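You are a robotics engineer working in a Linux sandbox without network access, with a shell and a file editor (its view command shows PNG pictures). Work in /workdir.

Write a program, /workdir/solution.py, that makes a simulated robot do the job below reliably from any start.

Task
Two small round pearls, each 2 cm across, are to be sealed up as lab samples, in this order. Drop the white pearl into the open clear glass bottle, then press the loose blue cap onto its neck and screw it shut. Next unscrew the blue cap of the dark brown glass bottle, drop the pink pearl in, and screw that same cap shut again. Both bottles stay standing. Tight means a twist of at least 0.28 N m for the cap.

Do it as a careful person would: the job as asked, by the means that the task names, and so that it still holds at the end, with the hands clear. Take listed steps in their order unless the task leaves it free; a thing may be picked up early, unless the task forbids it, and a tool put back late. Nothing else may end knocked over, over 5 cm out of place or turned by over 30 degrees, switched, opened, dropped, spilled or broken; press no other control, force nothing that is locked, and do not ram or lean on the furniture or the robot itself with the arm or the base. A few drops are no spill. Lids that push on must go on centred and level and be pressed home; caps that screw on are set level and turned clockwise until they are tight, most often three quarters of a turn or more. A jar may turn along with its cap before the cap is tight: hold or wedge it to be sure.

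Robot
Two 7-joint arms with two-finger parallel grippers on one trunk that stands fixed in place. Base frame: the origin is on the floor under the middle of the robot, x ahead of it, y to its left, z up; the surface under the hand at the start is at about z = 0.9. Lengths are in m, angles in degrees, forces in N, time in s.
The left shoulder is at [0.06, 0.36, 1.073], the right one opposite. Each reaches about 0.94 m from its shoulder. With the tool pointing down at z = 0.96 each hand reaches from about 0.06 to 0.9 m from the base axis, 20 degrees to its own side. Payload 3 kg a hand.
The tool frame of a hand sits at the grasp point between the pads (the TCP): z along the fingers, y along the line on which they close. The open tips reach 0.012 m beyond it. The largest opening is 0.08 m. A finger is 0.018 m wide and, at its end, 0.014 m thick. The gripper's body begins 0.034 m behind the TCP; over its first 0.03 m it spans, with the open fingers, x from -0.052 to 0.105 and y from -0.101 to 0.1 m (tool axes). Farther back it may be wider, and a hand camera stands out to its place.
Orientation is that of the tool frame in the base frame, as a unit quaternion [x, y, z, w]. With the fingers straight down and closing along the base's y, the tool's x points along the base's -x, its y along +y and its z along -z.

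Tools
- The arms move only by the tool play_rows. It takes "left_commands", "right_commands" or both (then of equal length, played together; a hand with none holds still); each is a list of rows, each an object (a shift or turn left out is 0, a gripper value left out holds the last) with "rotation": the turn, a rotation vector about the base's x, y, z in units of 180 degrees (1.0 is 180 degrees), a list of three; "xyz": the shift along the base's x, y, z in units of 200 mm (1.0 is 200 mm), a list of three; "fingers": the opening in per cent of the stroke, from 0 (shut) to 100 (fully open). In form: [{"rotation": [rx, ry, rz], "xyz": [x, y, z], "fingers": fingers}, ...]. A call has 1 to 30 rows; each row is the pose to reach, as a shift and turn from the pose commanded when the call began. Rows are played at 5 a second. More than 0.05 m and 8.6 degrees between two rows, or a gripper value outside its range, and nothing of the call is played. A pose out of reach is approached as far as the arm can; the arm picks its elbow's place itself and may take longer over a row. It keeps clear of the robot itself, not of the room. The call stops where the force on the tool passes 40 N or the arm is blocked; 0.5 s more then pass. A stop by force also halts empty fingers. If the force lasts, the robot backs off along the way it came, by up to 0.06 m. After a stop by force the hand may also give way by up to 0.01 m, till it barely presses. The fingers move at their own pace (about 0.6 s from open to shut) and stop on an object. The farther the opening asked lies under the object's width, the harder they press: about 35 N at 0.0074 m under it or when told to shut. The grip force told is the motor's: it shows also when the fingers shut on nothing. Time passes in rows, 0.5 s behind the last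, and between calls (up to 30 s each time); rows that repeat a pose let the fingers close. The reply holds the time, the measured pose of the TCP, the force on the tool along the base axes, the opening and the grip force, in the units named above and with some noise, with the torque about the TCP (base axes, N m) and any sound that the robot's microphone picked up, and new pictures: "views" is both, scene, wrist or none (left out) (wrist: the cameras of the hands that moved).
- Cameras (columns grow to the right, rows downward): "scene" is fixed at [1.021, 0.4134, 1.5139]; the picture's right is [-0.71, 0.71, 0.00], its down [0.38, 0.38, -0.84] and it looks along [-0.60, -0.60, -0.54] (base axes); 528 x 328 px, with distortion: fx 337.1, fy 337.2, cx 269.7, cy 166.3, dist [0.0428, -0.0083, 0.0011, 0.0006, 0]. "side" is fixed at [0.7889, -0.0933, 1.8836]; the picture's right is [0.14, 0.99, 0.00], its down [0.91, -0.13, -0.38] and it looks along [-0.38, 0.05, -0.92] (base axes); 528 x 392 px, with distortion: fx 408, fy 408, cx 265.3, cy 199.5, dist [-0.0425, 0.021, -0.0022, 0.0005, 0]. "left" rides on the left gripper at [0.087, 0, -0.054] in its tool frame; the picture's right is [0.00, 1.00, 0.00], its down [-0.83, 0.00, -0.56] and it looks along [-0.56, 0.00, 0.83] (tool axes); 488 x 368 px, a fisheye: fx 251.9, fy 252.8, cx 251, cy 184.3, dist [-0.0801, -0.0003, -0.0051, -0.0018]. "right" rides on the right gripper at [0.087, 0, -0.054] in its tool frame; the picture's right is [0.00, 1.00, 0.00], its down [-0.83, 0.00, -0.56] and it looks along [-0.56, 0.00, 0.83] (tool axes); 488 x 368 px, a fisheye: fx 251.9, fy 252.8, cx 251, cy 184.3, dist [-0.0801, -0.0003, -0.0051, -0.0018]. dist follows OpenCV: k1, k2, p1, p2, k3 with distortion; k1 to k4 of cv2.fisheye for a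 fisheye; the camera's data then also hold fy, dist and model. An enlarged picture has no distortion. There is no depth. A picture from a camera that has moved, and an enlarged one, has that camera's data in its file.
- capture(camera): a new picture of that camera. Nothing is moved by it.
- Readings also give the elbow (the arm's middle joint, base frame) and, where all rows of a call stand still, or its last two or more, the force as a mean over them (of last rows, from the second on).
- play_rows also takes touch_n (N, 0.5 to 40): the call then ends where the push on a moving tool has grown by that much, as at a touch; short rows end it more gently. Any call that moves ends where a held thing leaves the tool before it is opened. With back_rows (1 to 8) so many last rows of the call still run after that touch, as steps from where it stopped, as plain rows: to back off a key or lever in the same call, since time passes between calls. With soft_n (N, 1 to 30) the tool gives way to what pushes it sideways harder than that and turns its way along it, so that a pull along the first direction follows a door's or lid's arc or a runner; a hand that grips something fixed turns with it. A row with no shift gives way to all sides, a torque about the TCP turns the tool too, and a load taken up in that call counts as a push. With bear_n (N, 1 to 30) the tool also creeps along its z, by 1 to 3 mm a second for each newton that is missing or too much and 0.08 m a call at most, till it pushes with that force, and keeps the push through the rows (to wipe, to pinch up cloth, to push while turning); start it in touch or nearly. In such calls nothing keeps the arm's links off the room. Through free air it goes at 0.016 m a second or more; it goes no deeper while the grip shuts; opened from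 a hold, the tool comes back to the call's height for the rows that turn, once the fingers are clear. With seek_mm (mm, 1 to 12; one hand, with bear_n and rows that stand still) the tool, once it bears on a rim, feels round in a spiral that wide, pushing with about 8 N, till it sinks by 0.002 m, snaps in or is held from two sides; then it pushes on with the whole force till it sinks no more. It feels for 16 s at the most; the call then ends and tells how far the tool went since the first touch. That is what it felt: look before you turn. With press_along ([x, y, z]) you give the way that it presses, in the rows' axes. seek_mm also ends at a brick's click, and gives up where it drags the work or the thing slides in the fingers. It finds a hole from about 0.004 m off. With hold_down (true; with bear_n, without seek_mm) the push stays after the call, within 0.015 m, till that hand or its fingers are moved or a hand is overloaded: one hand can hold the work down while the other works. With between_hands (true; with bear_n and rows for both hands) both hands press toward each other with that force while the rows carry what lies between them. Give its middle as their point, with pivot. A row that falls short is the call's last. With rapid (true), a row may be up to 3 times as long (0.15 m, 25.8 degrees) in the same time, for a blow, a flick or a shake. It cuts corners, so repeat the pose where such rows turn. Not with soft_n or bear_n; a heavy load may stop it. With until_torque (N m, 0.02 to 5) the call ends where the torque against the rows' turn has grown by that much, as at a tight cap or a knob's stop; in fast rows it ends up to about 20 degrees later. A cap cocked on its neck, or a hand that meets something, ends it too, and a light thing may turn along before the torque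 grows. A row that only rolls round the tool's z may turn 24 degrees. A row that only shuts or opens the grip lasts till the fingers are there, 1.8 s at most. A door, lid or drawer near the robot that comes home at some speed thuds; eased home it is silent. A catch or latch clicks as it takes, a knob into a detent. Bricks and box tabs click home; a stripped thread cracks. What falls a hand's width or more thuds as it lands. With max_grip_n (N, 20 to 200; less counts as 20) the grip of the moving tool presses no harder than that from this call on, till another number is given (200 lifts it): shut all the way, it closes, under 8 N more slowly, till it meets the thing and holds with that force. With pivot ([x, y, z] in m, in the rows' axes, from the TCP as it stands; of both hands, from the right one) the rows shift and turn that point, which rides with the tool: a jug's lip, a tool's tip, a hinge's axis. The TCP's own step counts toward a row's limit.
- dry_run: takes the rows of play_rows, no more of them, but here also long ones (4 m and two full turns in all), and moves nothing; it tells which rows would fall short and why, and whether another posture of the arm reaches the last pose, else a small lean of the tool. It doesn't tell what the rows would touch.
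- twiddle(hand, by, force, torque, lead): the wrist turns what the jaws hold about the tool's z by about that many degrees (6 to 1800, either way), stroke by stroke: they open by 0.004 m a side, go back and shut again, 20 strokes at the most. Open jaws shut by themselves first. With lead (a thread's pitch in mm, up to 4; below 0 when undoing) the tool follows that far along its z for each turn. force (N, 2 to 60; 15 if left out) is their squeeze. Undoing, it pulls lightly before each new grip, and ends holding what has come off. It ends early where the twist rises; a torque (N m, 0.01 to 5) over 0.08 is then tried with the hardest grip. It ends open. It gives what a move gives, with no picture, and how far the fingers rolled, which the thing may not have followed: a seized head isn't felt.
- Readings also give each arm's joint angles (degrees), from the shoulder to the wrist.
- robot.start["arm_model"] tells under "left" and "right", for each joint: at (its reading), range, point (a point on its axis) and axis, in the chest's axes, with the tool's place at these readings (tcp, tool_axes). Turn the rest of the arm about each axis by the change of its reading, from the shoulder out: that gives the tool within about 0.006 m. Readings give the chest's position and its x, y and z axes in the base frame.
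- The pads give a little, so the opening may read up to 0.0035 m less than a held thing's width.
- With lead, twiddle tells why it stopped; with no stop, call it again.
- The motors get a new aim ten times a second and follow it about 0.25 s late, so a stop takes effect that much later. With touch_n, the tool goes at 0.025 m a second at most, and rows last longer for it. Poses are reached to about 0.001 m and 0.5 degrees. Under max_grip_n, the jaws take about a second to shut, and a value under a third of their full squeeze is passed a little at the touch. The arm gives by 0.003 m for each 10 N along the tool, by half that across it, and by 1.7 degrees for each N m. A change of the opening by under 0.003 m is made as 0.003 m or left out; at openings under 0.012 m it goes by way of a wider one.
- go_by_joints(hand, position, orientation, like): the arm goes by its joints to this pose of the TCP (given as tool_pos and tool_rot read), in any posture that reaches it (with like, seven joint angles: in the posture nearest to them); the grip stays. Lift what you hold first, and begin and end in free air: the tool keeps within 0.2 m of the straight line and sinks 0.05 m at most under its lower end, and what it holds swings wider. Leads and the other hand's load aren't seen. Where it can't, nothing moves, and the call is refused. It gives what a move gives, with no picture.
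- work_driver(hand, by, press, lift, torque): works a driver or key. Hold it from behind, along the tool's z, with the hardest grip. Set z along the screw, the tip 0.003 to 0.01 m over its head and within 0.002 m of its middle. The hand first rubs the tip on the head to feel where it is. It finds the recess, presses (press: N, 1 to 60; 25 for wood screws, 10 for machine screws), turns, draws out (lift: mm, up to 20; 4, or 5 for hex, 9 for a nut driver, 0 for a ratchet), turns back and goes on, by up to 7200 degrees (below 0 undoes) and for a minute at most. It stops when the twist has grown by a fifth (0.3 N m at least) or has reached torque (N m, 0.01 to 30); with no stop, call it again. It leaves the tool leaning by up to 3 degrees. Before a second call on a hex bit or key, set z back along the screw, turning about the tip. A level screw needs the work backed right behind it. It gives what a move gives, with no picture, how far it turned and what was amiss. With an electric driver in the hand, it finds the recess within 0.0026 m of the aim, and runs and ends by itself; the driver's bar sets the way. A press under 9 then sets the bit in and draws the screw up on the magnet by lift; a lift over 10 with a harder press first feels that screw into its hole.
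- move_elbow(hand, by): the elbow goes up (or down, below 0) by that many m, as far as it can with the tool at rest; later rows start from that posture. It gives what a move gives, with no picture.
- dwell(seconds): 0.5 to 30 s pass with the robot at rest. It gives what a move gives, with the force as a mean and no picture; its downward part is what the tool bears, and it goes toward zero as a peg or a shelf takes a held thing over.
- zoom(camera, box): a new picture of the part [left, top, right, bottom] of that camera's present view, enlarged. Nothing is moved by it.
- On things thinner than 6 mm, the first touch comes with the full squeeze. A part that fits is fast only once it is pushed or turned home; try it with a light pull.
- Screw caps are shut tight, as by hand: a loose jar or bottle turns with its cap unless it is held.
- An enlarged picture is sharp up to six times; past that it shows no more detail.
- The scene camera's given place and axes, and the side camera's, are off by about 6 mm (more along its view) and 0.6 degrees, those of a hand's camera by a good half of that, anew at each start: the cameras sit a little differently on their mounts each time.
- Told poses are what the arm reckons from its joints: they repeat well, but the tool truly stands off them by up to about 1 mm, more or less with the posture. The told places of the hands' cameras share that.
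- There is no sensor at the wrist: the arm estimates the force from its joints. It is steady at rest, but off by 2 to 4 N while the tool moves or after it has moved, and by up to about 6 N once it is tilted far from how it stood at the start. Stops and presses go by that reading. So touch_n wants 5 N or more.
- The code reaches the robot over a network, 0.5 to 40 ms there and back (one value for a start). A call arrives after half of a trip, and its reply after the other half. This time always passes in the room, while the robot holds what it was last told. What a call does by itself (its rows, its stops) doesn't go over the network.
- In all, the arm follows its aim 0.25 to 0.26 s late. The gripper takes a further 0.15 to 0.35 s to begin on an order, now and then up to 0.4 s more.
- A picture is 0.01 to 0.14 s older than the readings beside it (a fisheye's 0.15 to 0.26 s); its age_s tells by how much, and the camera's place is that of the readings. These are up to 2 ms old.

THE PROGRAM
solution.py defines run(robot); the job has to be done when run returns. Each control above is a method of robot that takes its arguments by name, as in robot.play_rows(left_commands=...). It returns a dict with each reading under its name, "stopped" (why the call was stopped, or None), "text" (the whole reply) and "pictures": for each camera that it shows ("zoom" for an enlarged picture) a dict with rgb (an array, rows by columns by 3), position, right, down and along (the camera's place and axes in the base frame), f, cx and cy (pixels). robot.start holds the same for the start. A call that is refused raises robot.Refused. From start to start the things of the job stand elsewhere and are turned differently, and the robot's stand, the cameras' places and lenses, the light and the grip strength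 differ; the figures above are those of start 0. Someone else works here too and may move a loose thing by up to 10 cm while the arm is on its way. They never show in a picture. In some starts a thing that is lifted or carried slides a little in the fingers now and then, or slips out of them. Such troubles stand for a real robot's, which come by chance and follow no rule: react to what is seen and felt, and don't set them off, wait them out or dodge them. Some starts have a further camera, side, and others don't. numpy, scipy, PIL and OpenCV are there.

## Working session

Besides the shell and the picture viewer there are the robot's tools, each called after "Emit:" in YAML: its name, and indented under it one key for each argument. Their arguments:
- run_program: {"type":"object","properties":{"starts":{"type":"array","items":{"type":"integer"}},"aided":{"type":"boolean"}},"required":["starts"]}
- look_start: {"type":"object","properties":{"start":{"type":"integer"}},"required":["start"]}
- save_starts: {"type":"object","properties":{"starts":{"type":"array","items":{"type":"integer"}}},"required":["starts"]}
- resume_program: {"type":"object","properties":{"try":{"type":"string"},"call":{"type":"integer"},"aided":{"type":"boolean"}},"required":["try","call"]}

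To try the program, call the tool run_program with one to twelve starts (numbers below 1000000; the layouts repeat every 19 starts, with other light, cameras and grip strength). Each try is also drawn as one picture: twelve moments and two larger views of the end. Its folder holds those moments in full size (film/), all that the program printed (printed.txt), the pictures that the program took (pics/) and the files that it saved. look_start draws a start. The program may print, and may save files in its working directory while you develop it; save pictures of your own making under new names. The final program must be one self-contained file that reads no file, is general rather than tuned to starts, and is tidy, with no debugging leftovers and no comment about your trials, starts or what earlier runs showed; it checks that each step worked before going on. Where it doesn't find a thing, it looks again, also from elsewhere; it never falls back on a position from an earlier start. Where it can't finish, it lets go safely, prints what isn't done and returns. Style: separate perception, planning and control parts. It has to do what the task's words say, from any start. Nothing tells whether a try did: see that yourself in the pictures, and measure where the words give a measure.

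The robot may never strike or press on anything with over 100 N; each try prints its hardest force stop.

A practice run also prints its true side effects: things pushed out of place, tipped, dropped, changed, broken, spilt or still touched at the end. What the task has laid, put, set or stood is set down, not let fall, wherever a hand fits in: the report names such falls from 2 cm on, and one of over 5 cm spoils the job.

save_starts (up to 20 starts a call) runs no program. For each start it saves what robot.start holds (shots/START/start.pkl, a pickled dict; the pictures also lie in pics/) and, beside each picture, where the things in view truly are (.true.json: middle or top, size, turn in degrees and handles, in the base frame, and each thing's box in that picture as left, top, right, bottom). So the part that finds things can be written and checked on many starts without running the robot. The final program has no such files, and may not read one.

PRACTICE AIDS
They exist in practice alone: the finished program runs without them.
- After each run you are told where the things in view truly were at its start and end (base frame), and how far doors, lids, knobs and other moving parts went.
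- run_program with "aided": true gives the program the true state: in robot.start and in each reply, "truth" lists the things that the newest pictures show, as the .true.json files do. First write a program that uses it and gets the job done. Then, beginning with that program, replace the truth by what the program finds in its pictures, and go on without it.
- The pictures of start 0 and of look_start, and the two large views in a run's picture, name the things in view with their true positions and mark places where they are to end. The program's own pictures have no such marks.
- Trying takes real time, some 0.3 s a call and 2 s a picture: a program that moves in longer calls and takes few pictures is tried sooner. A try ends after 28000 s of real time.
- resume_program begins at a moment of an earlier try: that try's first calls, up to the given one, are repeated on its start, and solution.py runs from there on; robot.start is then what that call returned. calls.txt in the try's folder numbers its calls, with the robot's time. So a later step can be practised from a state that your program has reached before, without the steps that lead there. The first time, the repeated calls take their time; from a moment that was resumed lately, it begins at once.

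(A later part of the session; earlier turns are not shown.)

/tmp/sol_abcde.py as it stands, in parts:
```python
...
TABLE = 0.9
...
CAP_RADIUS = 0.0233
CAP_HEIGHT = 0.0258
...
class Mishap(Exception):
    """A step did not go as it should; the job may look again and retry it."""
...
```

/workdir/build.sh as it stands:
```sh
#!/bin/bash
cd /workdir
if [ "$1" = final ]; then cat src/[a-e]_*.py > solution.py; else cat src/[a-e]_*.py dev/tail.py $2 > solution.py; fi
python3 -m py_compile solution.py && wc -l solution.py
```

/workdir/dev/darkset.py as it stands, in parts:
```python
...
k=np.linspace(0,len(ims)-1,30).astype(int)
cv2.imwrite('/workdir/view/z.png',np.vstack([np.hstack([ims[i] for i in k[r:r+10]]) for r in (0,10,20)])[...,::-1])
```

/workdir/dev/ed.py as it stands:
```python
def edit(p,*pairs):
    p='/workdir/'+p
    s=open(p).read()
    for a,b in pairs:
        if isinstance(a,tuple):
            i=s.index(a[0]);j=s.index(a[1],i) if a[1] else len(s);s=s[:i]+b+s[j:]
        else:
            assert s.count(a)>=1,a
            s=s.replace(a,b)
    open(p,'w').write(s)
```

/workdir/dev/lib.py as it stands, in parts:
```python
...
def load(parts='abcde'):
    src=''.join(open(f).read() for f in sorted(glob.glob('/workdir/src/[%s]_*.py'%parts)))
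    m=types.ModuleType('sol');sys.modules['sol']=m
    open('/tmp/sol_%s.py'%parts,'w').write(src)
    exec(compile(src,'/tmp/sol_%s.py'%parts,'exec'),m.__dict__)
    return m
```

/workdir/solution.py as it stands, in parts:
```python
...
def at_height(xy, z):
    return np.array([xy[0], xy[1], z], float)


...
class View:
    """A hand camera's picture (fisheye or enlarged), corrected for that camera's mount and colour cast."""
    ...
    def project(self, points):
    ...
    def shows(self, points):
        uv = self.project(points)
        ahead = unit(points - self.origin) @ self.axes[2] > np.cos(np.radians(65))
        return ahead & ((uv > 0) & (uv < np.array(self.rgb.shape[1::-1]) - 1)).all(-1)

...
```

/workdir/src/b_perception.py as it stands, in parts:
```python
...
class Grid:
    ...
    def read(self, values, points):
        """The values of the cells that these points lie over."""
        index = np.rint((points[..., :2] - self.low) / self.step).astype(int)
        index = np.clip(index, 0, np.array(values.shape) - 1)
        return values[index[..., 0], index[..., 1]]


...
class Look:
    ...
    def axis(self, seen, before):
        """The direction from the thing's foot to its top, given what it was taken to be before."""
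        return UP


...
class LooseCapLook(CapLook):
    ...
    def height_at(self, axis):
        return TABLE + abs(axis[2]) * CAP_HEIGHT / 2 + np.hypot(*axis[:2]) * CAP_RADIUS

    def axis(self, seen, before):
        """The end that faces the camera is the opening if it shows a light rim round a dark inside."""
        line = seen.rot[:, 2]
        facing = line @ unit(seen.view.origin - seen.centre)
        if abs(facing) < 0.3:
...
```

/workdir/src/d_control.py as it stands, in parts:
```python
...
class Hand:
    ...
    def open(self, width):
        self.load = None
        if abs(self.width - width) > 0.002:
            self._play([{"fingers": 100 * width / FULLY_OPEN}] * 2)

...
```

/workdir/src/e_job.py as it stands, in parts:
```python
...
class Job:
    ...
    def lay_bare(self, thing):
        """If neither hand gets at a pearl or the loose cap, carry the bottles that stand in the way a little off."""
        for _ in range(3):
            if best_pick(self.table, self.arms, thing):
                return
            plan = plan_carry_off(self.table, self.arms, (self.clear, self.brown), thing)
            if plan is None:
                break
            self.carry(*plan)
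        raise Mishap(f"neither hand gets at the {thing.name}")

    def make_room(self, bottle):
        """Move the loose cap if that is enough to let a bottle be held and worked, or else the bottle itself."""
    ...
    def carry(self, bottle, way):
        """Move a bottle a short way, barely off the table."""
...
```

```bash
cd /workdir; grep -v '\] pl\|\] go\|NONE' runs/051_start1023/log.txt | cut -c1-160 | head -40
```

```text
[0 0s] >> let_go
[0 0s] >> survey clear bottle brown bottle
[5 528s] see capped exp [0.62 0.06] range 0.53 [0.6207 0.0633] dz -0.2 sh 1.00   
[6 528s] see mouth exp [ 0.68  -0.044] range 0.63 [ 0.6838 -0.0469] dz -1.1 sh 0.78  true [0.687, -0.048, 0.968] tilt 0 ERR [-3.2  1.1]
[9 528s] >> calibrate left
[9 528s] >> approach left clear bottle
[12 533s] see capped exp [0.6207 0.0633] range 0.18 [0.6213 0.0635] dz 0.7 sh 0.99  true [0.623, 0.063, 1.029] tilt 0 ERR [-1.7  0.5]
[15 535s] see capped exp [0.6213 0.0635] range 0.17 [0.6215 0.0635] dz 0.7 sh 0.99  true [0.623, 0.063, 1.029] tilt 0 ERR [-1.5  0.5]
[15 535s] << approach cost 1.0 az -30 tilt -0
[18 539s] see capped exp [0.6215 0.0635] range 0.17 [0.6239 0.0642] dz 0.6 sh 0.97  true [0.623, 0.063, 1.029] tilt 0 ERR [0.9 1.2]
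[21 541s] see capped exp [0.6215 0.0635] range 0.13 [0.6238 0.0641] dz 0.1 sh 0.99  true [0.623, 0.063, 1.029] tilt 0 ERR [0.8 1.1]
[24 547s] see capped exp [0.6215 0.0635] range 0.13 [0.6227 0.0616] dz 0.5 sh 0.99  true [0.623, 0.063, 1.029] tilt 0 ERR [-0.3 -1.4]
[27 549s] see capped exp [0.6215 0.0635] range 0.17 [0.6222 0.0611] dz 0.7 sh 0.97  true [0.623, 0.063, 1.029] tilt 0 ERR [-0.8 -1.9]
[28 552s] << calibrate [0.3 0.8 1.3] [0.2  0.07 0.05]
[28 552s] >> calibrate right
[28 552s] >> approach right brown bottle
[31 555s] see mouth exp [ 0.6838 -0.0469] range 0.18 [ 0.6861 -0.0499] dz 0.4 sh 0.97  true [0.687, -0.048, 0.968] tilt 0 ERR [-0.9 -1.9]
[34 557s] see mouth exp [ 0.6861 -0.0499] range 0.17 [ 0.686  -0.0501] dz 0.1 sh 0.97  true [0.687, -0.048, 0.968] tilt 0 ERR [-1.  -2.1]
[34 557s] << approach cost 1.1 az 30 tilt -0
[37 561s] see mouth exp [ 0.686  -0.0501] range 0.17 [ 0.6848 -0.0473] dz 0.8 sh 0.94  true [0.687, -0.048, 0.968] tilt 0 ERR [-2.2  0.7]
[40 563s] see mouth exp [ 0.686  -0.0501] range 0.13 [ 0.6848 -0.0475] dz 0.4 sh 0.86  true [0.687, -0.048, 0.968] tilt 0 ERR [-2.2  0.5]
[43 569s] see mouth exp [ 0.686  -0.0501] range 0.13 [ 0.6886 -0.0479] dz 0.7 sh 0.85  true [0.687, -0.048, 0.968] tilt 0 ERR [1.6 0.1]
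[46 571s] see mouth exp [ 0.686  -0.0501] range 0.17 [ 0.6887 -0.0482] dz 0.7 sh 0.89  true [0.687, -0.048, 0.968] tilt 0 ERR [ 1.7 -0.2]
[47 574s] << calibrate [1.6 0.9 1.4] [0.07 0.05 0.06]
[47 574s] >> let_go
[47 574s] >> close brown bottle
[47 574s] >> survey brown bottle
[52 576s] see capped exp [0.6215 0.0635] range 0.53 [0.6238 0.0628] dz 0.6 sh 1.00   
[53 576s] see mouth exp [ 0.686  -0.0501] range 0.56 [ 0.6859 -0.05  ] dz -1.5 sh 0.77  true [0.687, -0.048, 0.968] tilt 0 ERR [-1.1 -2. ]
[56 576s] >> search cap
[85 600s] see cap exp [ 0.85 -0.33] range 0.80 [ 0.848  -0.3144] dz -5.1 sh 0.62 axis [0.97 0.26 0.  ]  
[86 603s] >> stand_up cap
[86 603s] PRINT Trying to screw the brown bottle shut again: neither hand gets at the cap.
[86 603s] >> let_go
[86 603s] >> close brown bottle
[86 603s] >> survey brown bottle
[91 606s] see capped exp [0.6238 0.0628] range 0.53 [0.6237 0.0624] dz 0.5 sh 1.00   
[92 606s] see mouth exp [ 0.6859 -0.05  ] range 0.56 [ 0.6855 -0.0497] dz -1.0 sh 0.79  true [0.687, -0.048, 0.968] tilt 0 ERR [-1.5 -1.7]
[97 606s] >> stand_up cap
[97 606s] PRINT Trying to screw the brown bottle shut again: neither hand gets at the cap.
```

```bash
cd /workdir/dev; cat > /tmp/e1.py <<'EOF'
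from ed import edit
edit('src/b_perception.py',
('''        return TABLE + abs(axis[2]) * CAP_HEIGHT / 2 + np.hypot(*axis[:2]) * CAP_RADIUS
''','''        return TABLE + abs(axis[2]) * CAP_HEIGHT / 2 + np.hypot(*axis[:2]) * CAP_RADIUS

    def confirms(self, seen):
        """Other blue things lie on the table too, so most of the outline has to match."""
        return seen.share > 0.75 and super().confirms(seen)
'''))
edit('src/e_job.py',
('''            self.carry(*plan)
        raise Mishap(f"neither hand gets at the {thing.name}")
''','''            self.carry(*plan)
        thing.place = None
        raise Mishap(f"neither hand gets at the {thing.name}")
'''))
EOF
PYTHONPATH=. python3 /tmp/e1.py; cd ..; python3 - <<'EOF'
import glob,re,collections
c=collections.Counter();n=0;per=collections.Counter()
for d in sorted(glob.glob('runs/0[234]*_start*')):
    try: t=open(d+'/printed.txt').read()
    except: continue
    if 'sealed' not in t and 'Not done' not in t: continue
    n+=1; k=len(re.findall('cap slipped',t)); p=len(re.findall('pearl slipped',t)); c['cap']+=k; c['pearl']+=p; per[k+p]+=1
    if k+p and 'Not done' in t: print(d,k,p,t.strip().split('\n')[-2][-70:])
print(n,c,sorted(per.items()))
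EOF
grep -h -B1 'held thing left' runs/0[234]*/log.txt | grep -v 'held thing\|^--' | grep -o ' g [0-9.]*' | awk '{printf "%d\n",$2/5}' | sort -n | uniq -c | tr '\n' ';'
```

```text
runs/027_start50 2 0 he brown bottle shut again; put back the bottles that had to be moved.
runs/042_start214 0 1 he brown bottle shut again; put back the bottles that had to be moved.
runs/042_start215 5 0 Not done: put back the bottles that had to be moved.
runs/049_start1023 1 0 ng to screw the brown bottle shut again: neither hand gets at the cap.
94 Counter({'cap': 38, 'pearl': 9}) [(0, 71), (1, 10), (2, 9), (3, 1), (5, 2), (6, 1)]
      2 0;      1 2;     24 3;      8 4;
```

```bash
cd /workdir; awk 'length>120' src/*.py; ./build.sh final; rm -rf old/src_v11; cp -r src old/src_v11; cp solution.py old/final_v11.py; diff old/final_v10.py solution.py | grep -c '^[<>]'; grep -n 'truth\|pickle\|_log\|OPEN_BOTTLE' solution.py
```

```text
1815 solution.py
46
```

Emit:
run_program:
  starts: [1029,1030,1031,1032,1033,1034,1035,1036,1037,1038,1039,1040]

```text
start 1029: the program ran to its end; ended at 887 s after 615 calls; force stops 0; side effects: none; picture: runs/052_start1029/film.png
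truly, at the start (base frame, m): coin pearl middle [0.605, -0.115, 0.906], turned 147.0 degrees; lab bottle top [0.569, -0.324, 0.905], turned 48.0 degrees; lab bottle middle [0.569, -0.324, 0.968], turned 48.0 degrees; lab bottle middle [0.625, 0.354, 0.968], turned -88.0 degrees; coin pearl middle [0.651, 0.25, 0.906], turned 90.0 degrees; lab bottle top [0.625, 0.354, 0.905], turned -88.0 degrees; cap middle [0.625, 0.354, 1.029], turned -88.0 degrees; flat-nose pliers moving handle middle [0.779, 0.15, 0.905], turned to 5.0 degrees (shut 0.0, open 30.0); flat-nose pliers middle [0.769, 0.178, 0.905], turned 170.0 degrees; round-nose pliers moving handle middle [0.787, 0.235, 0.905], turned to 5.0 degrees (shut 0.0, open 30.0)
truly, at the end (base frame, m): coin pearl middle [0.569, -0.322, 0.915], turned 131.0 degrees; lab bottle top [0.568, -0.324, 0.905], turned 47.0 degrees; lab bottle middle [0.568, -0.324, 0.968], turned 47.0 degrees; lab bottle middle [0.623, 0.355, 0.968], turned -87.0 degrees; coin pearl middle [0.626, 0.341, 0.911], turned 172.0 degrees; lab bottle top [0.623, 0.355, 0.905], turned -87.0 degrees; cap middle [0.568, -0.324, 1.029], turned -154.0 degrees; cap middle [0.623, 0.355, 1.029], turned -71.0 degrees
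truly, parts that move: flat-nose pliers moving handle turns from 0 (shut) to 30 (open) degrees: 5 at the start, 5 to 5 on the way, 5 at the end; round-nose pliers moving handle turns from 0 (shut) to 30 (open) degrees: 5 at the start, 5 to 5 on the way, 5 at the end; eyelet press lever turns from 0 (shut) to 65 (open) degrees: -0 at the start, -0 to -0 on the way, -0 at the end
Trying to unscrew the brown bottle's cap: the cap did not come off.
Trying to unscrew the brown bottle's cap: the cap slipped out of the left hand.
Trying to drop the pink pearl into the brown bottle: the pink pearl slipped out of the left hand.
Trying to screw the brown bottle shut again: the cap slipped out of the left hand.
Both pearls are sealed in their bottles.

start 1030: the program ran to its end; ended at 660 s after 430 calls; force stops 0; side effects: none; picture: runs/052_start1030/film.png
truly, at the start (base frame, m): coin pearl middle [0.599, -0.108, 0.906], turned 123.0 degrees; lab bottle top [0.572, 0.087, 0.905], turned -51.0 degrees; lab bottle middle [0.572, 0.087, 0.968], turned -51.0 degrees; lab bottle middle [0.62, 0.343, 0.968], turned 110.0 degrees; coin pearl middle [0.873, 0.126, 0.906], turned -68.0 degrees; lab bottle top [0.62, 0.343, 0.905], turned 110.0 degrees; cap middle [0.62, 0.343, 1.029], turned 110.0 degrees; cap middle [0.71, -0.17, 0.913], turned 90.0 degrees
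truly, at the end (base frame, m): coin pearl middle [0.572, 0.086, 0.911], turned 153.0 degrees; lab bottle top [0.571, 0.087, 0.905], turned -51.0 degrees; lab bottle middle [0.571, 0.087, 0.968], turned -51.0 degrees; lab bottle middle [0.62, 0.341, 0.968], turned 109.0 degrees; coin pearl middle [0.628, 0.325, 0.915], turned -91.0 degrees; lab bottle top [0.62, 0.341, 0.905], turned 109.0 degrees; cap middle [0.62, 0.341, 1.029], turned -151.0 degrees; cap middle [0.571, 0.087, 1.029], turned 143.0 degrees
truly, parts that move: round-nose pliers moving handle turns from 0 (shut) to 30 (open) degrees: 5 at the start, 5 to 5 on the way, 5 at the end; flat-nose pliers moving handle turns from 0 (shut) to 30 (open) degrees: 5 at the start, 5 to 5 on the way, 5 at the end; eyelet press lever turns from 0 (shut) to 65 (open) degrees: -0 at the start, -0 to -0 on the way, -0 at the end
Trying to screw the loose cap onto the clear bottle: the cap slipped out of the right hand.
Both pearls are sealed in their bottles.

start 1031: the program ran to its end; ended at 598 s after 394 calls; force stops 0; side effects: none; picture: runs/052_start1031/film.png
truly, at the start (base frame, m): coin pearl middle [0.587, -0.397, 0.906], turned -83.0 degrees; lab bottle middle [0.598, -0.026, 0.968], turned 38.0 degrees; lab bottle middle [0.746, 0.041, 0.968], turned 50.0 degrees; coin pearl middle [0.763, 0.46, 0.906], turned -11.0 degrees; lab bottle top [0.746, 0.041, 0.905], turned 50.0 degrees; cap middle [0.746, 0.041, 1.029], turned 50.0 degrees; cap middle [0.71, -0.17, 0.913], turned 90.0 degrees; flat-nose pliers moving handle middle [0.868, 0.152, 0.905], turned to 5.0 degrees (shut 0.0, open 30.0); flat-nose pliers middle [0.858, 0.18, 0.905], turned 170.0 degrees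; round-nose pliers moving handle middle [0.876, 0.237, 0.905], turned to 5.0 degrees (shut 0.0, open 30.0); round-nose pliers middle [0.854, 0.262, 0.905], turned -175.0 degrees
truly, at the end (base frame, m): lab bottle top [0.597, -0.025, 0.905], turned 38.0 degrees; lab bottle middle [0.597, -0.025, 0.968], turned 38.0 degrees; lab bottle middle [0.745, 0.041, 0.968], turned 50.0 degrees; coin pearl middle [0.744, 0.044, 0.915], turned -38.0 degrees; lab bottle top [0.745, 0.041, 0.905], turned 50.0 degrees
truly, parts that move: flat-nose pliers moving handle turns from 0 (shut) to 30 (open) degrees: 5 at the start, 5 to 5 on the way, 5 at the end; round-nose pliers moving handle turns from 0 (shut) to 30 (open) degrees: 5 at the start, 5 to 5 on the way, 5 at the end
Both pearls are sealed in their bottles.

start 1032: the program ran to its end; ended at 640 s after 448 calls; force stops 0; side effects: none; picture: runs/052_start1032/film.png
truly, at the start (base frame, m): coin pearl middle [0.599, -0.16, 0.906], turned -108.0 degrees; lab bottle top [0.533, -0.066, 0.905], turned -17.0 degrees; lab bottle middle [0.533, -0.066, 0.968], turned -17.0 degrees; lab bottle middle [0.682, -0.044, 0.968], turned -174.0 degrees; coin pearl middle [0.748, 0.412, 0.906], turned 28.0 degrees; cap middle [0.682, -0.044, 1.029], turned -174.0 degrees
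truly, at the end (base frame, m): coin pearl middle [0.533, -0.064, 0.911], turned -168.0 degrees; lab bottle top [0.533, -0.065, 0.905], turned -17.0 degrees; lab bottle middle [0.533, -0.065, 0.968], turned -17.0 degrees; lab bottle middle [0.682, -0.044, 0.968], turned -174.0 degrees; coin pearl middle [0.683, -0.043, 0.911], turned 12.0 degrees; lab bottle top [0.682, -0.044, 0.905], turned -174.0 degrees; cap middle [0.533, -0.065, 1.029], turned 112.0 degrees
truly, parts that move: flat-nose pliers moving handle turns from 0 (shut) to 30 (open) degrees: 5 at the start, 5 to 5 on the way, 5 at the end; round-nose pliers moving handle turns from 0 (shut) to 30 (open) degrees: 5 at the start, 5 to 5 on the way, 5 at the end
Both pearls are sealed in their bottles.

start 1033: the program ran to its end; ended at 663 s after 438 calls; force stops 0; side effects: none; picture: runs/052_start1033/film.png
truly, at the start (base frame, m): coin pearl middle [0.623, 0.078, 0.906], turned 122.0 degrees; lab bottle top [0.745, -0.047, 0.905], turned 161.0 degrees; lab bottle middle [0.745, -0.047, 0.968], turned 161.0 degrees; lab bottle middle [0.722, 0.098, 0.968], turned -66.0 degrees; coin pearl middle [0.816, 0.395, 0.906], turned 158.0 degrees; lab bottle top [0.722, 0.098, 0.905], turned -66.0 degrees; cap middle [0.722, 0.098, 1.029], turned -66.0 degrees; cap middle [0.76, -0.17, 0.913], turned 90.0 degrees
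truly, at the end (base frame, m): coin pearl middle [0.745, -0.048, 0.911], turned 108.0 degrees; lab bottle top [0.744, -0.047, 0.905], turned 162.0 degrees; lab bottle middle [0.744, -0.047, 0.968], turned 162.0 degrees; lab bottle middle [0.722, 0.097, 0.968], turned -66.0 degrees; coin pearl middle [0.725, 0.108, 0.911], turned -172.0 degrees; lab bottle top [0.722, 0.097, 0.905], turned -66.0 degrees
truly, parts that move: flat-nose pliers moving handle turns from 0 (shut) to 30 (open) degrees: 5 at the start, 5 to 5 on the way, 5 at the end; round-nose pliers moving handle turns from 0 (shut) to 30 (open) degrees: 5 at the start, 5 to 5 on the way, 5 at the end
Both pearls are sealed in their bottles.

start 1034: the program ran to its end; ended at 629 s after 454 calls; force stops 0; side effects: none; picture: runs/052_start1034/film.png
truly, at the start (base frame, m): coin pearl middle [0.52, -0.216, 0.906], turned 121.0 degrees; lab bottle top [0.663, -0.046, 0.905], turned 12.0 degrees; lab bottle middle [0.663, -0.046, 0.968], turned 12.0 degrees; lab bottle middle [0.573, 0.186, 0.968], turned -65.0 degrees; coin pearl middle [0.826, 0.383, 0.906], turned 172.0 degrees; lab bottle top [0.573, 0.186, 0.905], turned -65.0 degrees; cap middle [0.573, 0.186, 1.029], turned -65.0 degrees
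truly, at the end (base frame, m): coin pearl middle [0.67, -0.027, 0.915], turned 100.0 degrees; lab bottle top [0.663, -0.045, 0.905], turned 12.0 degrees; lab bottle middle [0.663, -0.045, 0.968], turned 12.0 degrees; lab bottle middle [0.573, 0.186, 0.968], turned -70.0 degrees; coin pearl middle [0.573, 0.187, 0.911], turned 63.0 degrees; lab bottle top [0.573, 0.186, 0.905], turned -70.0 degrees; cap middle [0.573, 0.186, 1.029], turned 24.0 degrees
truly, parts that move: flat-nose pliers moving handle turns from 0 (shut) to 30 (open) degrees: 5 at the start, 5 to 5 on the way, 5 at the end; round-nose pliers moving handle turns from 0 (shut) to 30 (open) degrees: 5 at the start, 5 to 5 on the way, 5 at the end; composing table cord cupboard door turns from 0 (shut) to 105 (open) degrees: 0 at the start, 0 to 0 on the way, 0 at the end; bead scale tare key slides from 0 (shut) to 3 (open) mm: -0 at the start, -0 to -0 on the way, -0 at the end
Both pearls are sealed in their bottles.

start 1035: the program ran to its end; ended at 642 s after 417 calls; force stops 0; side effects: none; picture: runs/052_start1035/film.png
truly, at the start (base frame, m): coin pearl middle [0.517, 0.021, 0.906], turned -145.0 degrees; lab bottle top [0.619, -0.084, 0.905], turned -71.0 degrees; lab bottle middle [0.619, -0.084, 0.968], turned -71.0 degrees; lab bottle middle [0.751, 0.224, 0.968], turned 125.0 degrees; coin pearl middle [0.789, 0.517, 0.906], turned 74.0 degrees; lab bottle top [0.751, 0.224, 0.905], turned 125.0 degrees; cap middle [0.751, 0.224, 1.029], turned 125.0 degrees; cap middle [0.71, -0.17, 0.913], turned 90.0 degrees
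truly, at the end (base frame, m): coin pearl middle [0.713, -0.078, 0.911], turned -160.0 degrees; lab bottle top [0.712, -0.078, 0.905], turned -68.0 degrees; lab bottle middle [0.712, -0.078, 0.968], turned -68.0 degrees; lab bottle middle [0.749, 0.225, 0.968], turned 125.0 degrees; coin pearl middle [0.747, 0.212, 0.911], turned 47.0 degrees; lab bottle top [0.749, 0.225, 0.905], turned 125.0 degrees; cap middle [0.749, 0.225, 1.029], turned -143.0 degrees
truly, parts that move: flat-nose pliers moving handle turns from 0 (shut) to 30 (open) degrees: 5 at the start, 5 to 5 on the way, 5 at the end; round-nose pliers moving handle turns from 0 (shut) to 30 (open) degrees: 5 at the start, 5 to 5 on the way, 5 at the end
Trying to find the things and check the hand cameras: the clear bottle is not where it was seen.
Both pearls are sealed in their bottles.

start 1036: the program ran to its end; ended at 695 s after 439 calls; force stops 0; side effects: none; picture: runs/052_start1036/film.png
truly, at the start (base frame, m): coin pearl middle [0.61, -0.231, 0.906], turned -158.0 degrees; lab bottle top [0.545, -0.161, 0.905], turned -90.0 degrees; lab bottle middle [0.545, -0.161, 0.968], turned -90.0 degrees; lab bottle middle [0.567, 0.27, 0.968], turned 93.0 degrees; coin pearl middle [0.868, 0.167, 0.906], turned -150.0 degrees; lab bottle top [0.567, 0.27, 0.905], turned 93.0 degrees; cap middle [0.567, 0.27, 1.029], turned 93.0 degrees
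truly, at the end (base frame, m): coin pearl middle [0.552, -0.151, 0.911], turned -176.0 degrees; lab bottle middle [0.544, -0.161, 0.968], turned -92.0 degrees; lab bottle middle [0.566, 0.269, 0.968], turned 94.0 degrees; coin pearl middle [0.552, 0.267, 0.911], turned 23.0 degrees; lab bottle top [0.566, 0.269, 0.905], turned 94.0 degrees; cap middle [0.566, 0.269, 1.029], turned 169.0 degrees; cap middle [0.544, -0.161, 1.029], turned -19.0 degrees
truly, parts that move: flat-nose pliers moving handle turns from 0 (shut) to 30 (open) degrees: 5 at the start, 5 to 5 on the way, 5 at the end; round-nose pliers moving handle turns from 0 (shut) to 30 (open) degrees: 5 at the start, 5 to 5 on the way, 5 at the end; resin curing lamp power switch turns from -26 (shut) to 26 (open) degrees: -26 at the start, -26 to -26 on the way, -26 at the end; bead scale tare key slides from 0 (shut) to 3 (open) mm: -0 at the start, -0 to -0 on the way, -0 at the end
Trying to screw the brown bottle shut again: the cap slipped out of the left hand.
Both pearls are sealed in their bottles.

start 1037: the program ran to its end; ended at 586 s after 393 calls; force stops 0; side effects: none; picture: runs/052_start1037/film.png
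truly, at the start (base frame, m): coin pearl middle [0.601, -0.006, 0.906], turned -175.0 degrees; lab bottle top [0.714, -0.072, 0.905], turned 77.0 degrees; lab bottle middle [0.714, -0.072, 0.968], turned 77.0 degrees; lab bottle middle [0.604, 0.107, 0.968], turned 117.0 degrees; coin pearl middle [0.822, 0.38, 0.906], turned 70.0 degrees; lab bottle top [0.604, 0.107, 0.905], turned 117.0 degrees; cap middle [0.604, 0.107, 1.029], turned 117.0 degrees; cap middle [0.71, -0.27, 0.913], turned 90.0 degrees
truly, at the end (base frame, m): coin pearl middle [0.712, -0.072, 0.911], turned 101.0 degrees; lab bottle top [0.713, -0.072, 0.905], turned 76.0 degrees; lab bottle middle [0.713, -0.072, 0.968], turned 76.0 degrees; lab bottle middle [0.606, 0.107, 0.968], turned 118.0 degrees; coin pearl middle [0.619, 0.103, 0.911], turned 39.0 degrees; lab bottle top [0.606, 0.107, 0.905], turned 118.0 degrees; cap middle [0.606, 0.107, 1.029], turned -152.0 degrees
truly, parts that move: flat-nose pliers moving handle turns from 0 (shut) to 30 (open) degrees: 5 at the start, 5 to 5 on the way, 5 at the end; round-nose pliers moving handle turns from 0 (shut) to 30 (open) degrees: 5 at the start, 5 to 5 on the way, 5 at the end
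Both pearls are sealed in their bottles.

start 1038: the program ran to its end; ended at 634 s after 389 calls; force stops 0; side effects: none; picture: runs/052_start1038/film.png
truly, at the start (base frame, m): coin pearl middle [0.572, -0.054, 0.906], turned 172.0 degrees; lab bottle top [0.547, -0.226, 0.905], turned 134.0 degrees; lab bottle middle [0.547, -0.226, 0.968], turned 134.0 degrees; lab bottle middle [0.611, 0.144, 0.968], turned 8.0 degrees; coin pearl middle [0.852, 0.401, 0.906], turned 149.0 degrees; lab bottle top [0.611, 0.144, 0.905], turned 8.0 degrees; cap middle [0.611, 0.144, 1.029], turned 8.0 degrees; cap middle [0.71, -0.17, 0.913], turned 90.0 degrees; resin pendant middle [0.84, -0.14, 0.902], turned 90.0 degrees; resin bear keyring middle [0.832, -0.26, 0.915], turned 83.0 degrees
truly, at the end (base frame, m): coin pearl middle [0.548, -0.227, 0.911], turned 158.0 degrees; lab bottle top [0.547, -0.227, 0.905], turned 133.0 degrees; lab bottle middle [0.547, -0.227, 0.968], turned 133.0 degrees; lab bottle middle [0.611, 0.144, 0.968], turned 8.0 degrees; coin pearl middle [0.612, 0.144, 0.911], turned 134.0 degrees; lab bottle top [0.611, 0.144, 0.905], turned 8.0 degrees; cap middle [0.547, -0.227, 1.029], turned -172.0 degrees; cap middle [0.611, 0.144, 1.029], turned 98.0 degrees
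truly, parts that move: flat-nose pliers moving handle turns from 0 (shut) to 30 (open) degrees: 5 at the start, 5 to 5 on the way, 5 at the end; round-nose pliers moving handle turns from 0 (shut) to 30 (open) degrees: 5 at the start, 5 to 5 on the way, 5 at the end
Both pearls are sealed in their bottles.

start 1039: the program ran to its end; ended at 604 s after 392 calls; force stops 0; side effects: none; picture: runs/052_start1039/film.png
truly, at the start (base frame, m): coin pearl middle [0.551, -0.151, 0.906], turned 161.0 degrees; lab bottle top [0.55, -0.3, 0.905], turned 157.0 degrees; lab bottle middle [0.55, -0.3, 0.968], turned 157.0 degrees; lab bottle middle [0.622, -0.019, 0.968], turned 161.0 degrees; coin pearl middle [0.751, 0.354, 0.906], turned 70.0 degrees; lab bottle top [0.622, -0.019, 0.905], turned 161.0 degrees; cap middle [0.622, -0.019, 1.029], turned 161.0 degrees; cap middle [0.71, -0.27, 0.913], turned 90.0 degrees
truly, at the end (base frame, m): coin pearl middle [0.551, -0.3, 0.911], turned 131.0 degrees; lab bottle top [0.55, -0.299, 0.905], turned 157.0 degrees; lab bottle middle [0.55, -0.299, 0.968], turned 157.0 degrees; lab bottle middle [0.621, -0.019, 0.968], turned 160.0 degrees; coin pearl middle [0.626, -0.02, 0.915], turned 41.0 degrees; lab bottle top [0.621, -0.019, 0.905], turned 160.0 degrees; cap middle [0.55, -0.299, 1.029], turned 128.0 degrees
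truly, parts that move: flat-nose pliers moving handle turns from 0 (shut) to 30 (open) degrees: 5 at the start, 5 to 5 on the way, 5 at the end; round-nose pliers moving handle turns from 0 (shut) to 30 (open) degrees: 5 at the start, 5 to 5 on the way, 5 at the end
Both pearls are sealed in their bottles.

start 1040: the program ran to its end; ended at 636 s after 408 calls; force stops 0; side effects: none; picture: runs/052_start1040/film.png
truly, at the start (base frame, m): coin pearl middle [0.672, -0.088, 0.906], turned -34.0 degrees; lab bottle top [0.542, -0.091, 0.905], turned 65.0 degrees; lab bottle middle [0.542, -0.091, 0.968], turned 65.0 degrees; lab bottle middle [0.539, 0.218, 0.968], turned 5.0 degrees; coin pearl middle [0.826, 0.34, 0.906], turned -92.0 degrees; lab bottle top [0.539, 0.218, 0.905], turned 5.0 degrees; cap middle [0.539, 0.218, 1.029], turned 5.0 degrees
truly, at the end (base frame, m): coin pearl middle [0.541, -0.086, 0.911], turned -134.0 degrees; lab bottle top [0.542, -0.091, 0.905], turned 66.0 degrees; lab bottle middle [0.542, -0.091, 0.968], turned 66.0 degrees; lab bottle middle [0.539, 0.219, 0.968], turned 4.0 degrees; coin pearl middle [0.539, 0.219, 0.911], turned -160.0 degrees; lab bottle top [0.539, 0.219, 0.905], turned 4.0 degrees; cap middle [0.539, 0.219, 1.029], turned -104.0 degrees; cap middle [0.542, -0.091, 1.029], turned 88.0 degrees
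truly, parts that move: round-nose pliers moving handle turns from 0 (shut) to 30 (open) degrees: 5 at the start, 5 to 5 on the way, 5 at the end; flat-nose pliers moving handle turns from 0 (shut) to 30 (open) degrees: 5 at the start, 5 to 5 on the way, 5 at the end; hot foil press lever turns from 0 (shut) to 65 (open) degrees: -0 at the start, -0 to -0 on the way, -0 at the end
Both pearls are sealed in their bottles.
```

```bash
cd /workdir; cmp solution.py runs/052_start1040/solution.py && echo same; python3 - <<'EOF'
import glob,cv2,numpy as np,json,sys
sys.path.insert(0,'.')
import solution as m
ends={1029:((.568,-.324),(.623,.355)),1030:((.571,.087),(.62,.341)),1031:((.597,-.025),(.745,.041)),1032:((.533,-.065),(.682,-.044)),1033:((.744,-.047),(.722,.097)),1034:((.663,-.045),(.573,.186)),1035:((.712,-.078),(.749,.225)),1036:((.544,-.161),(.566,.269)),1037:((.713,-.072),(.606,.107)),1038:((.547,-.227),(.611,.144)),1039:((.55,-.299),(.621,-.019)),1040:((.542,-.091),(.539,.219))}
tiles=[]
for s,B in ends.items():
    d='runs/052_start%d/'%s; row=[]
    zs=sorted(glob.glob(d+'pics/*_zoom.json'),key=lambda f:int(f.split('/')[-1].split('_')[0]))
    txt=[]
    for b in B:
        top=m.at_height(b,m.CAP_SHUT)
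        for f in zs[::-1]:
            p=json.load(open(f)); p['rgb']=cv2.imread(f[:-4]+'png')[...,::-1].copy(); v=m.View(p,np.zeros(6))
            if v.shows(top) and np.linalg.norm(v.project(top)-np.array(v.rgb.shape[1::-1])/2)<0.2*v.rgb.shape[0]:
                im=cv2.resize(p['rgb'][...,::-1],(230,230),interpolation=cv2.INTER_AREA).copy(); cv2.putText(im,str(s),(4,18),0,0.6,(0,0,255),2); row.append(im); break
    tiles.append(np.hstack(row))
cv2.imwrite('view/z.png',np.vstack([np.hstack(tiles[k:k+3]) for k in range(0,12,3)]))
ims=[]
for s in ends:
    im=cv2.imread('runs/052_start%d/film.png'%s)[600:1000,0:640]; raw=cv2.imread(sorted(glob.glob('runs/052_start%d/film/*'%s))[-1])
    h,w=raw.shape[:2]; c=cv2.resize(raw[int(.3*h):int(.85*h),int(.2*w):int(.8*w)],(500,290),interpolation=cv2.INTER_CUBIC); cv2.putText(c,str(s),(4,18),0,0.6,(0,0,255),2); ims.append(c)
cv2.imwrite('view/z2.png',np.vstack([np.hstack(ims[k:k+3]) for k in range(0,12,3)]))
EOF
```

```text
same
```

View /workdir/view/z.png

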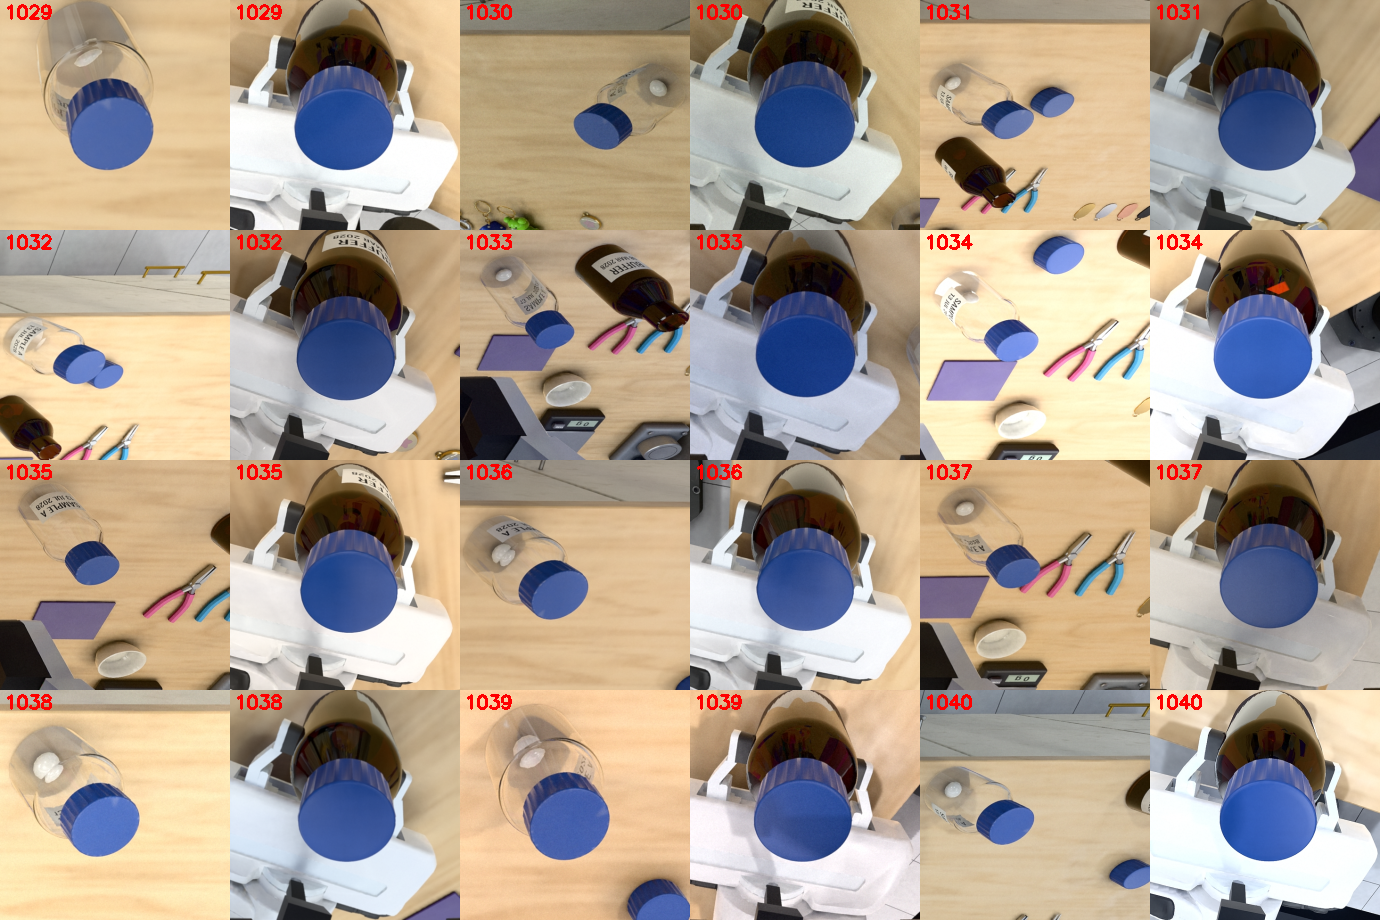

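View /workdir/view/z2.png

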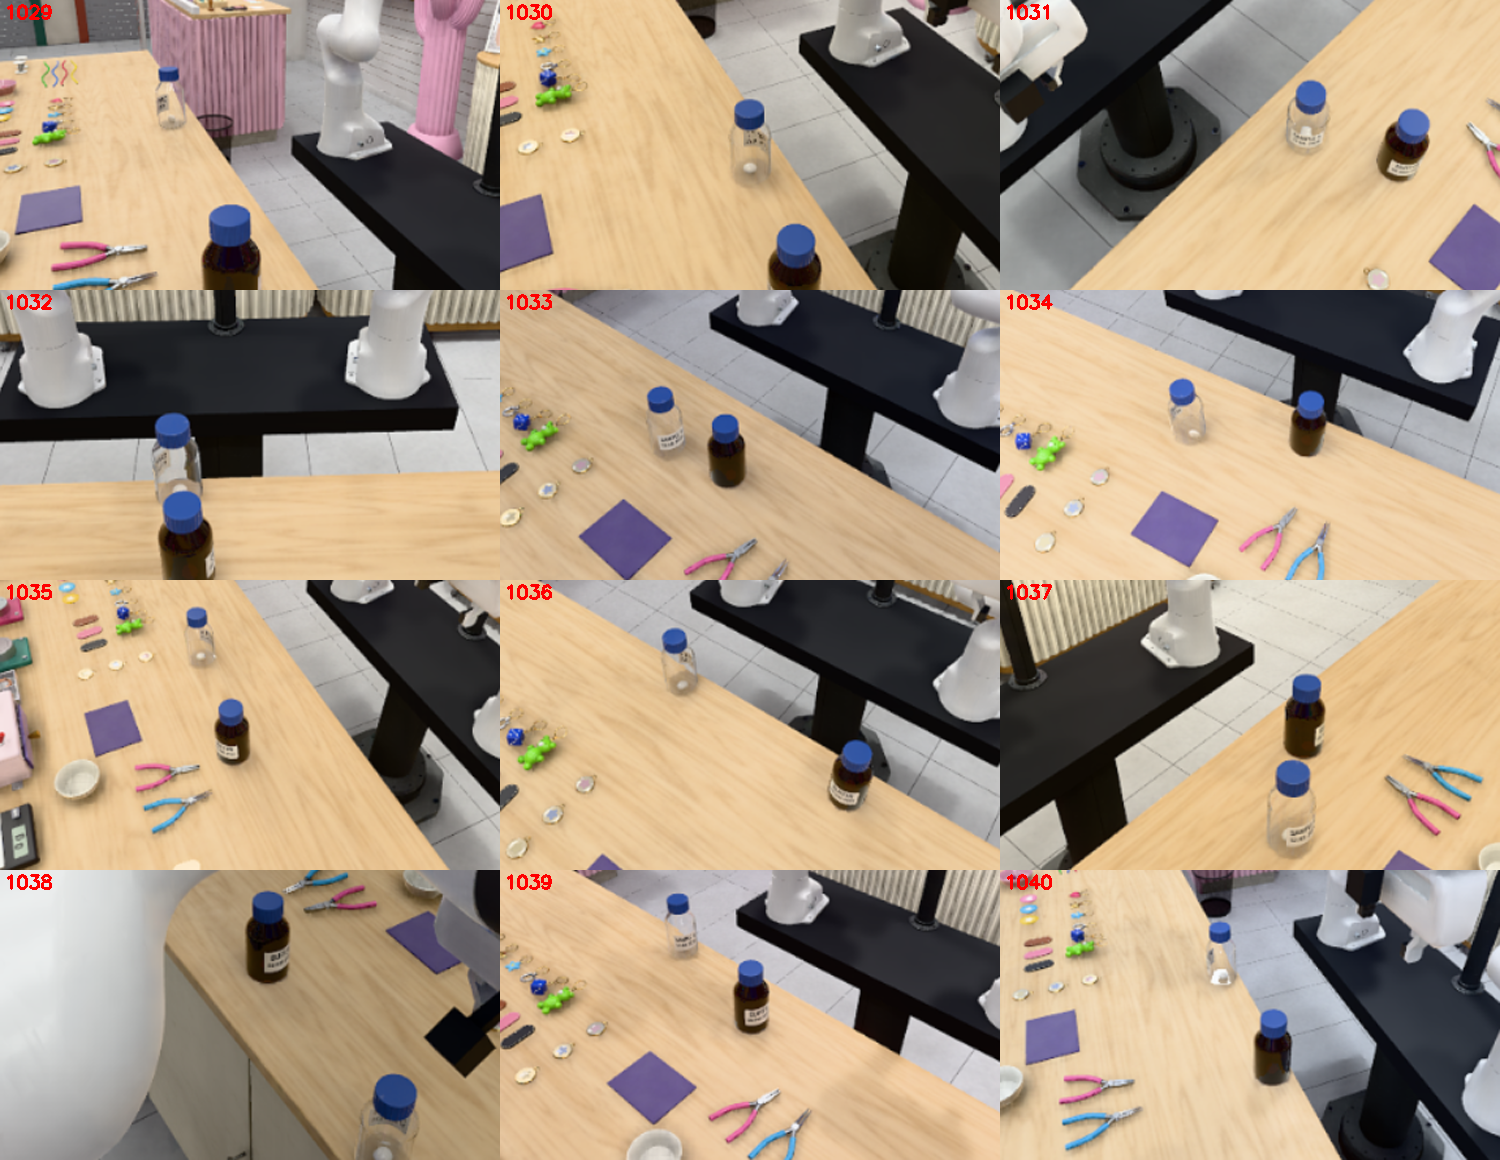

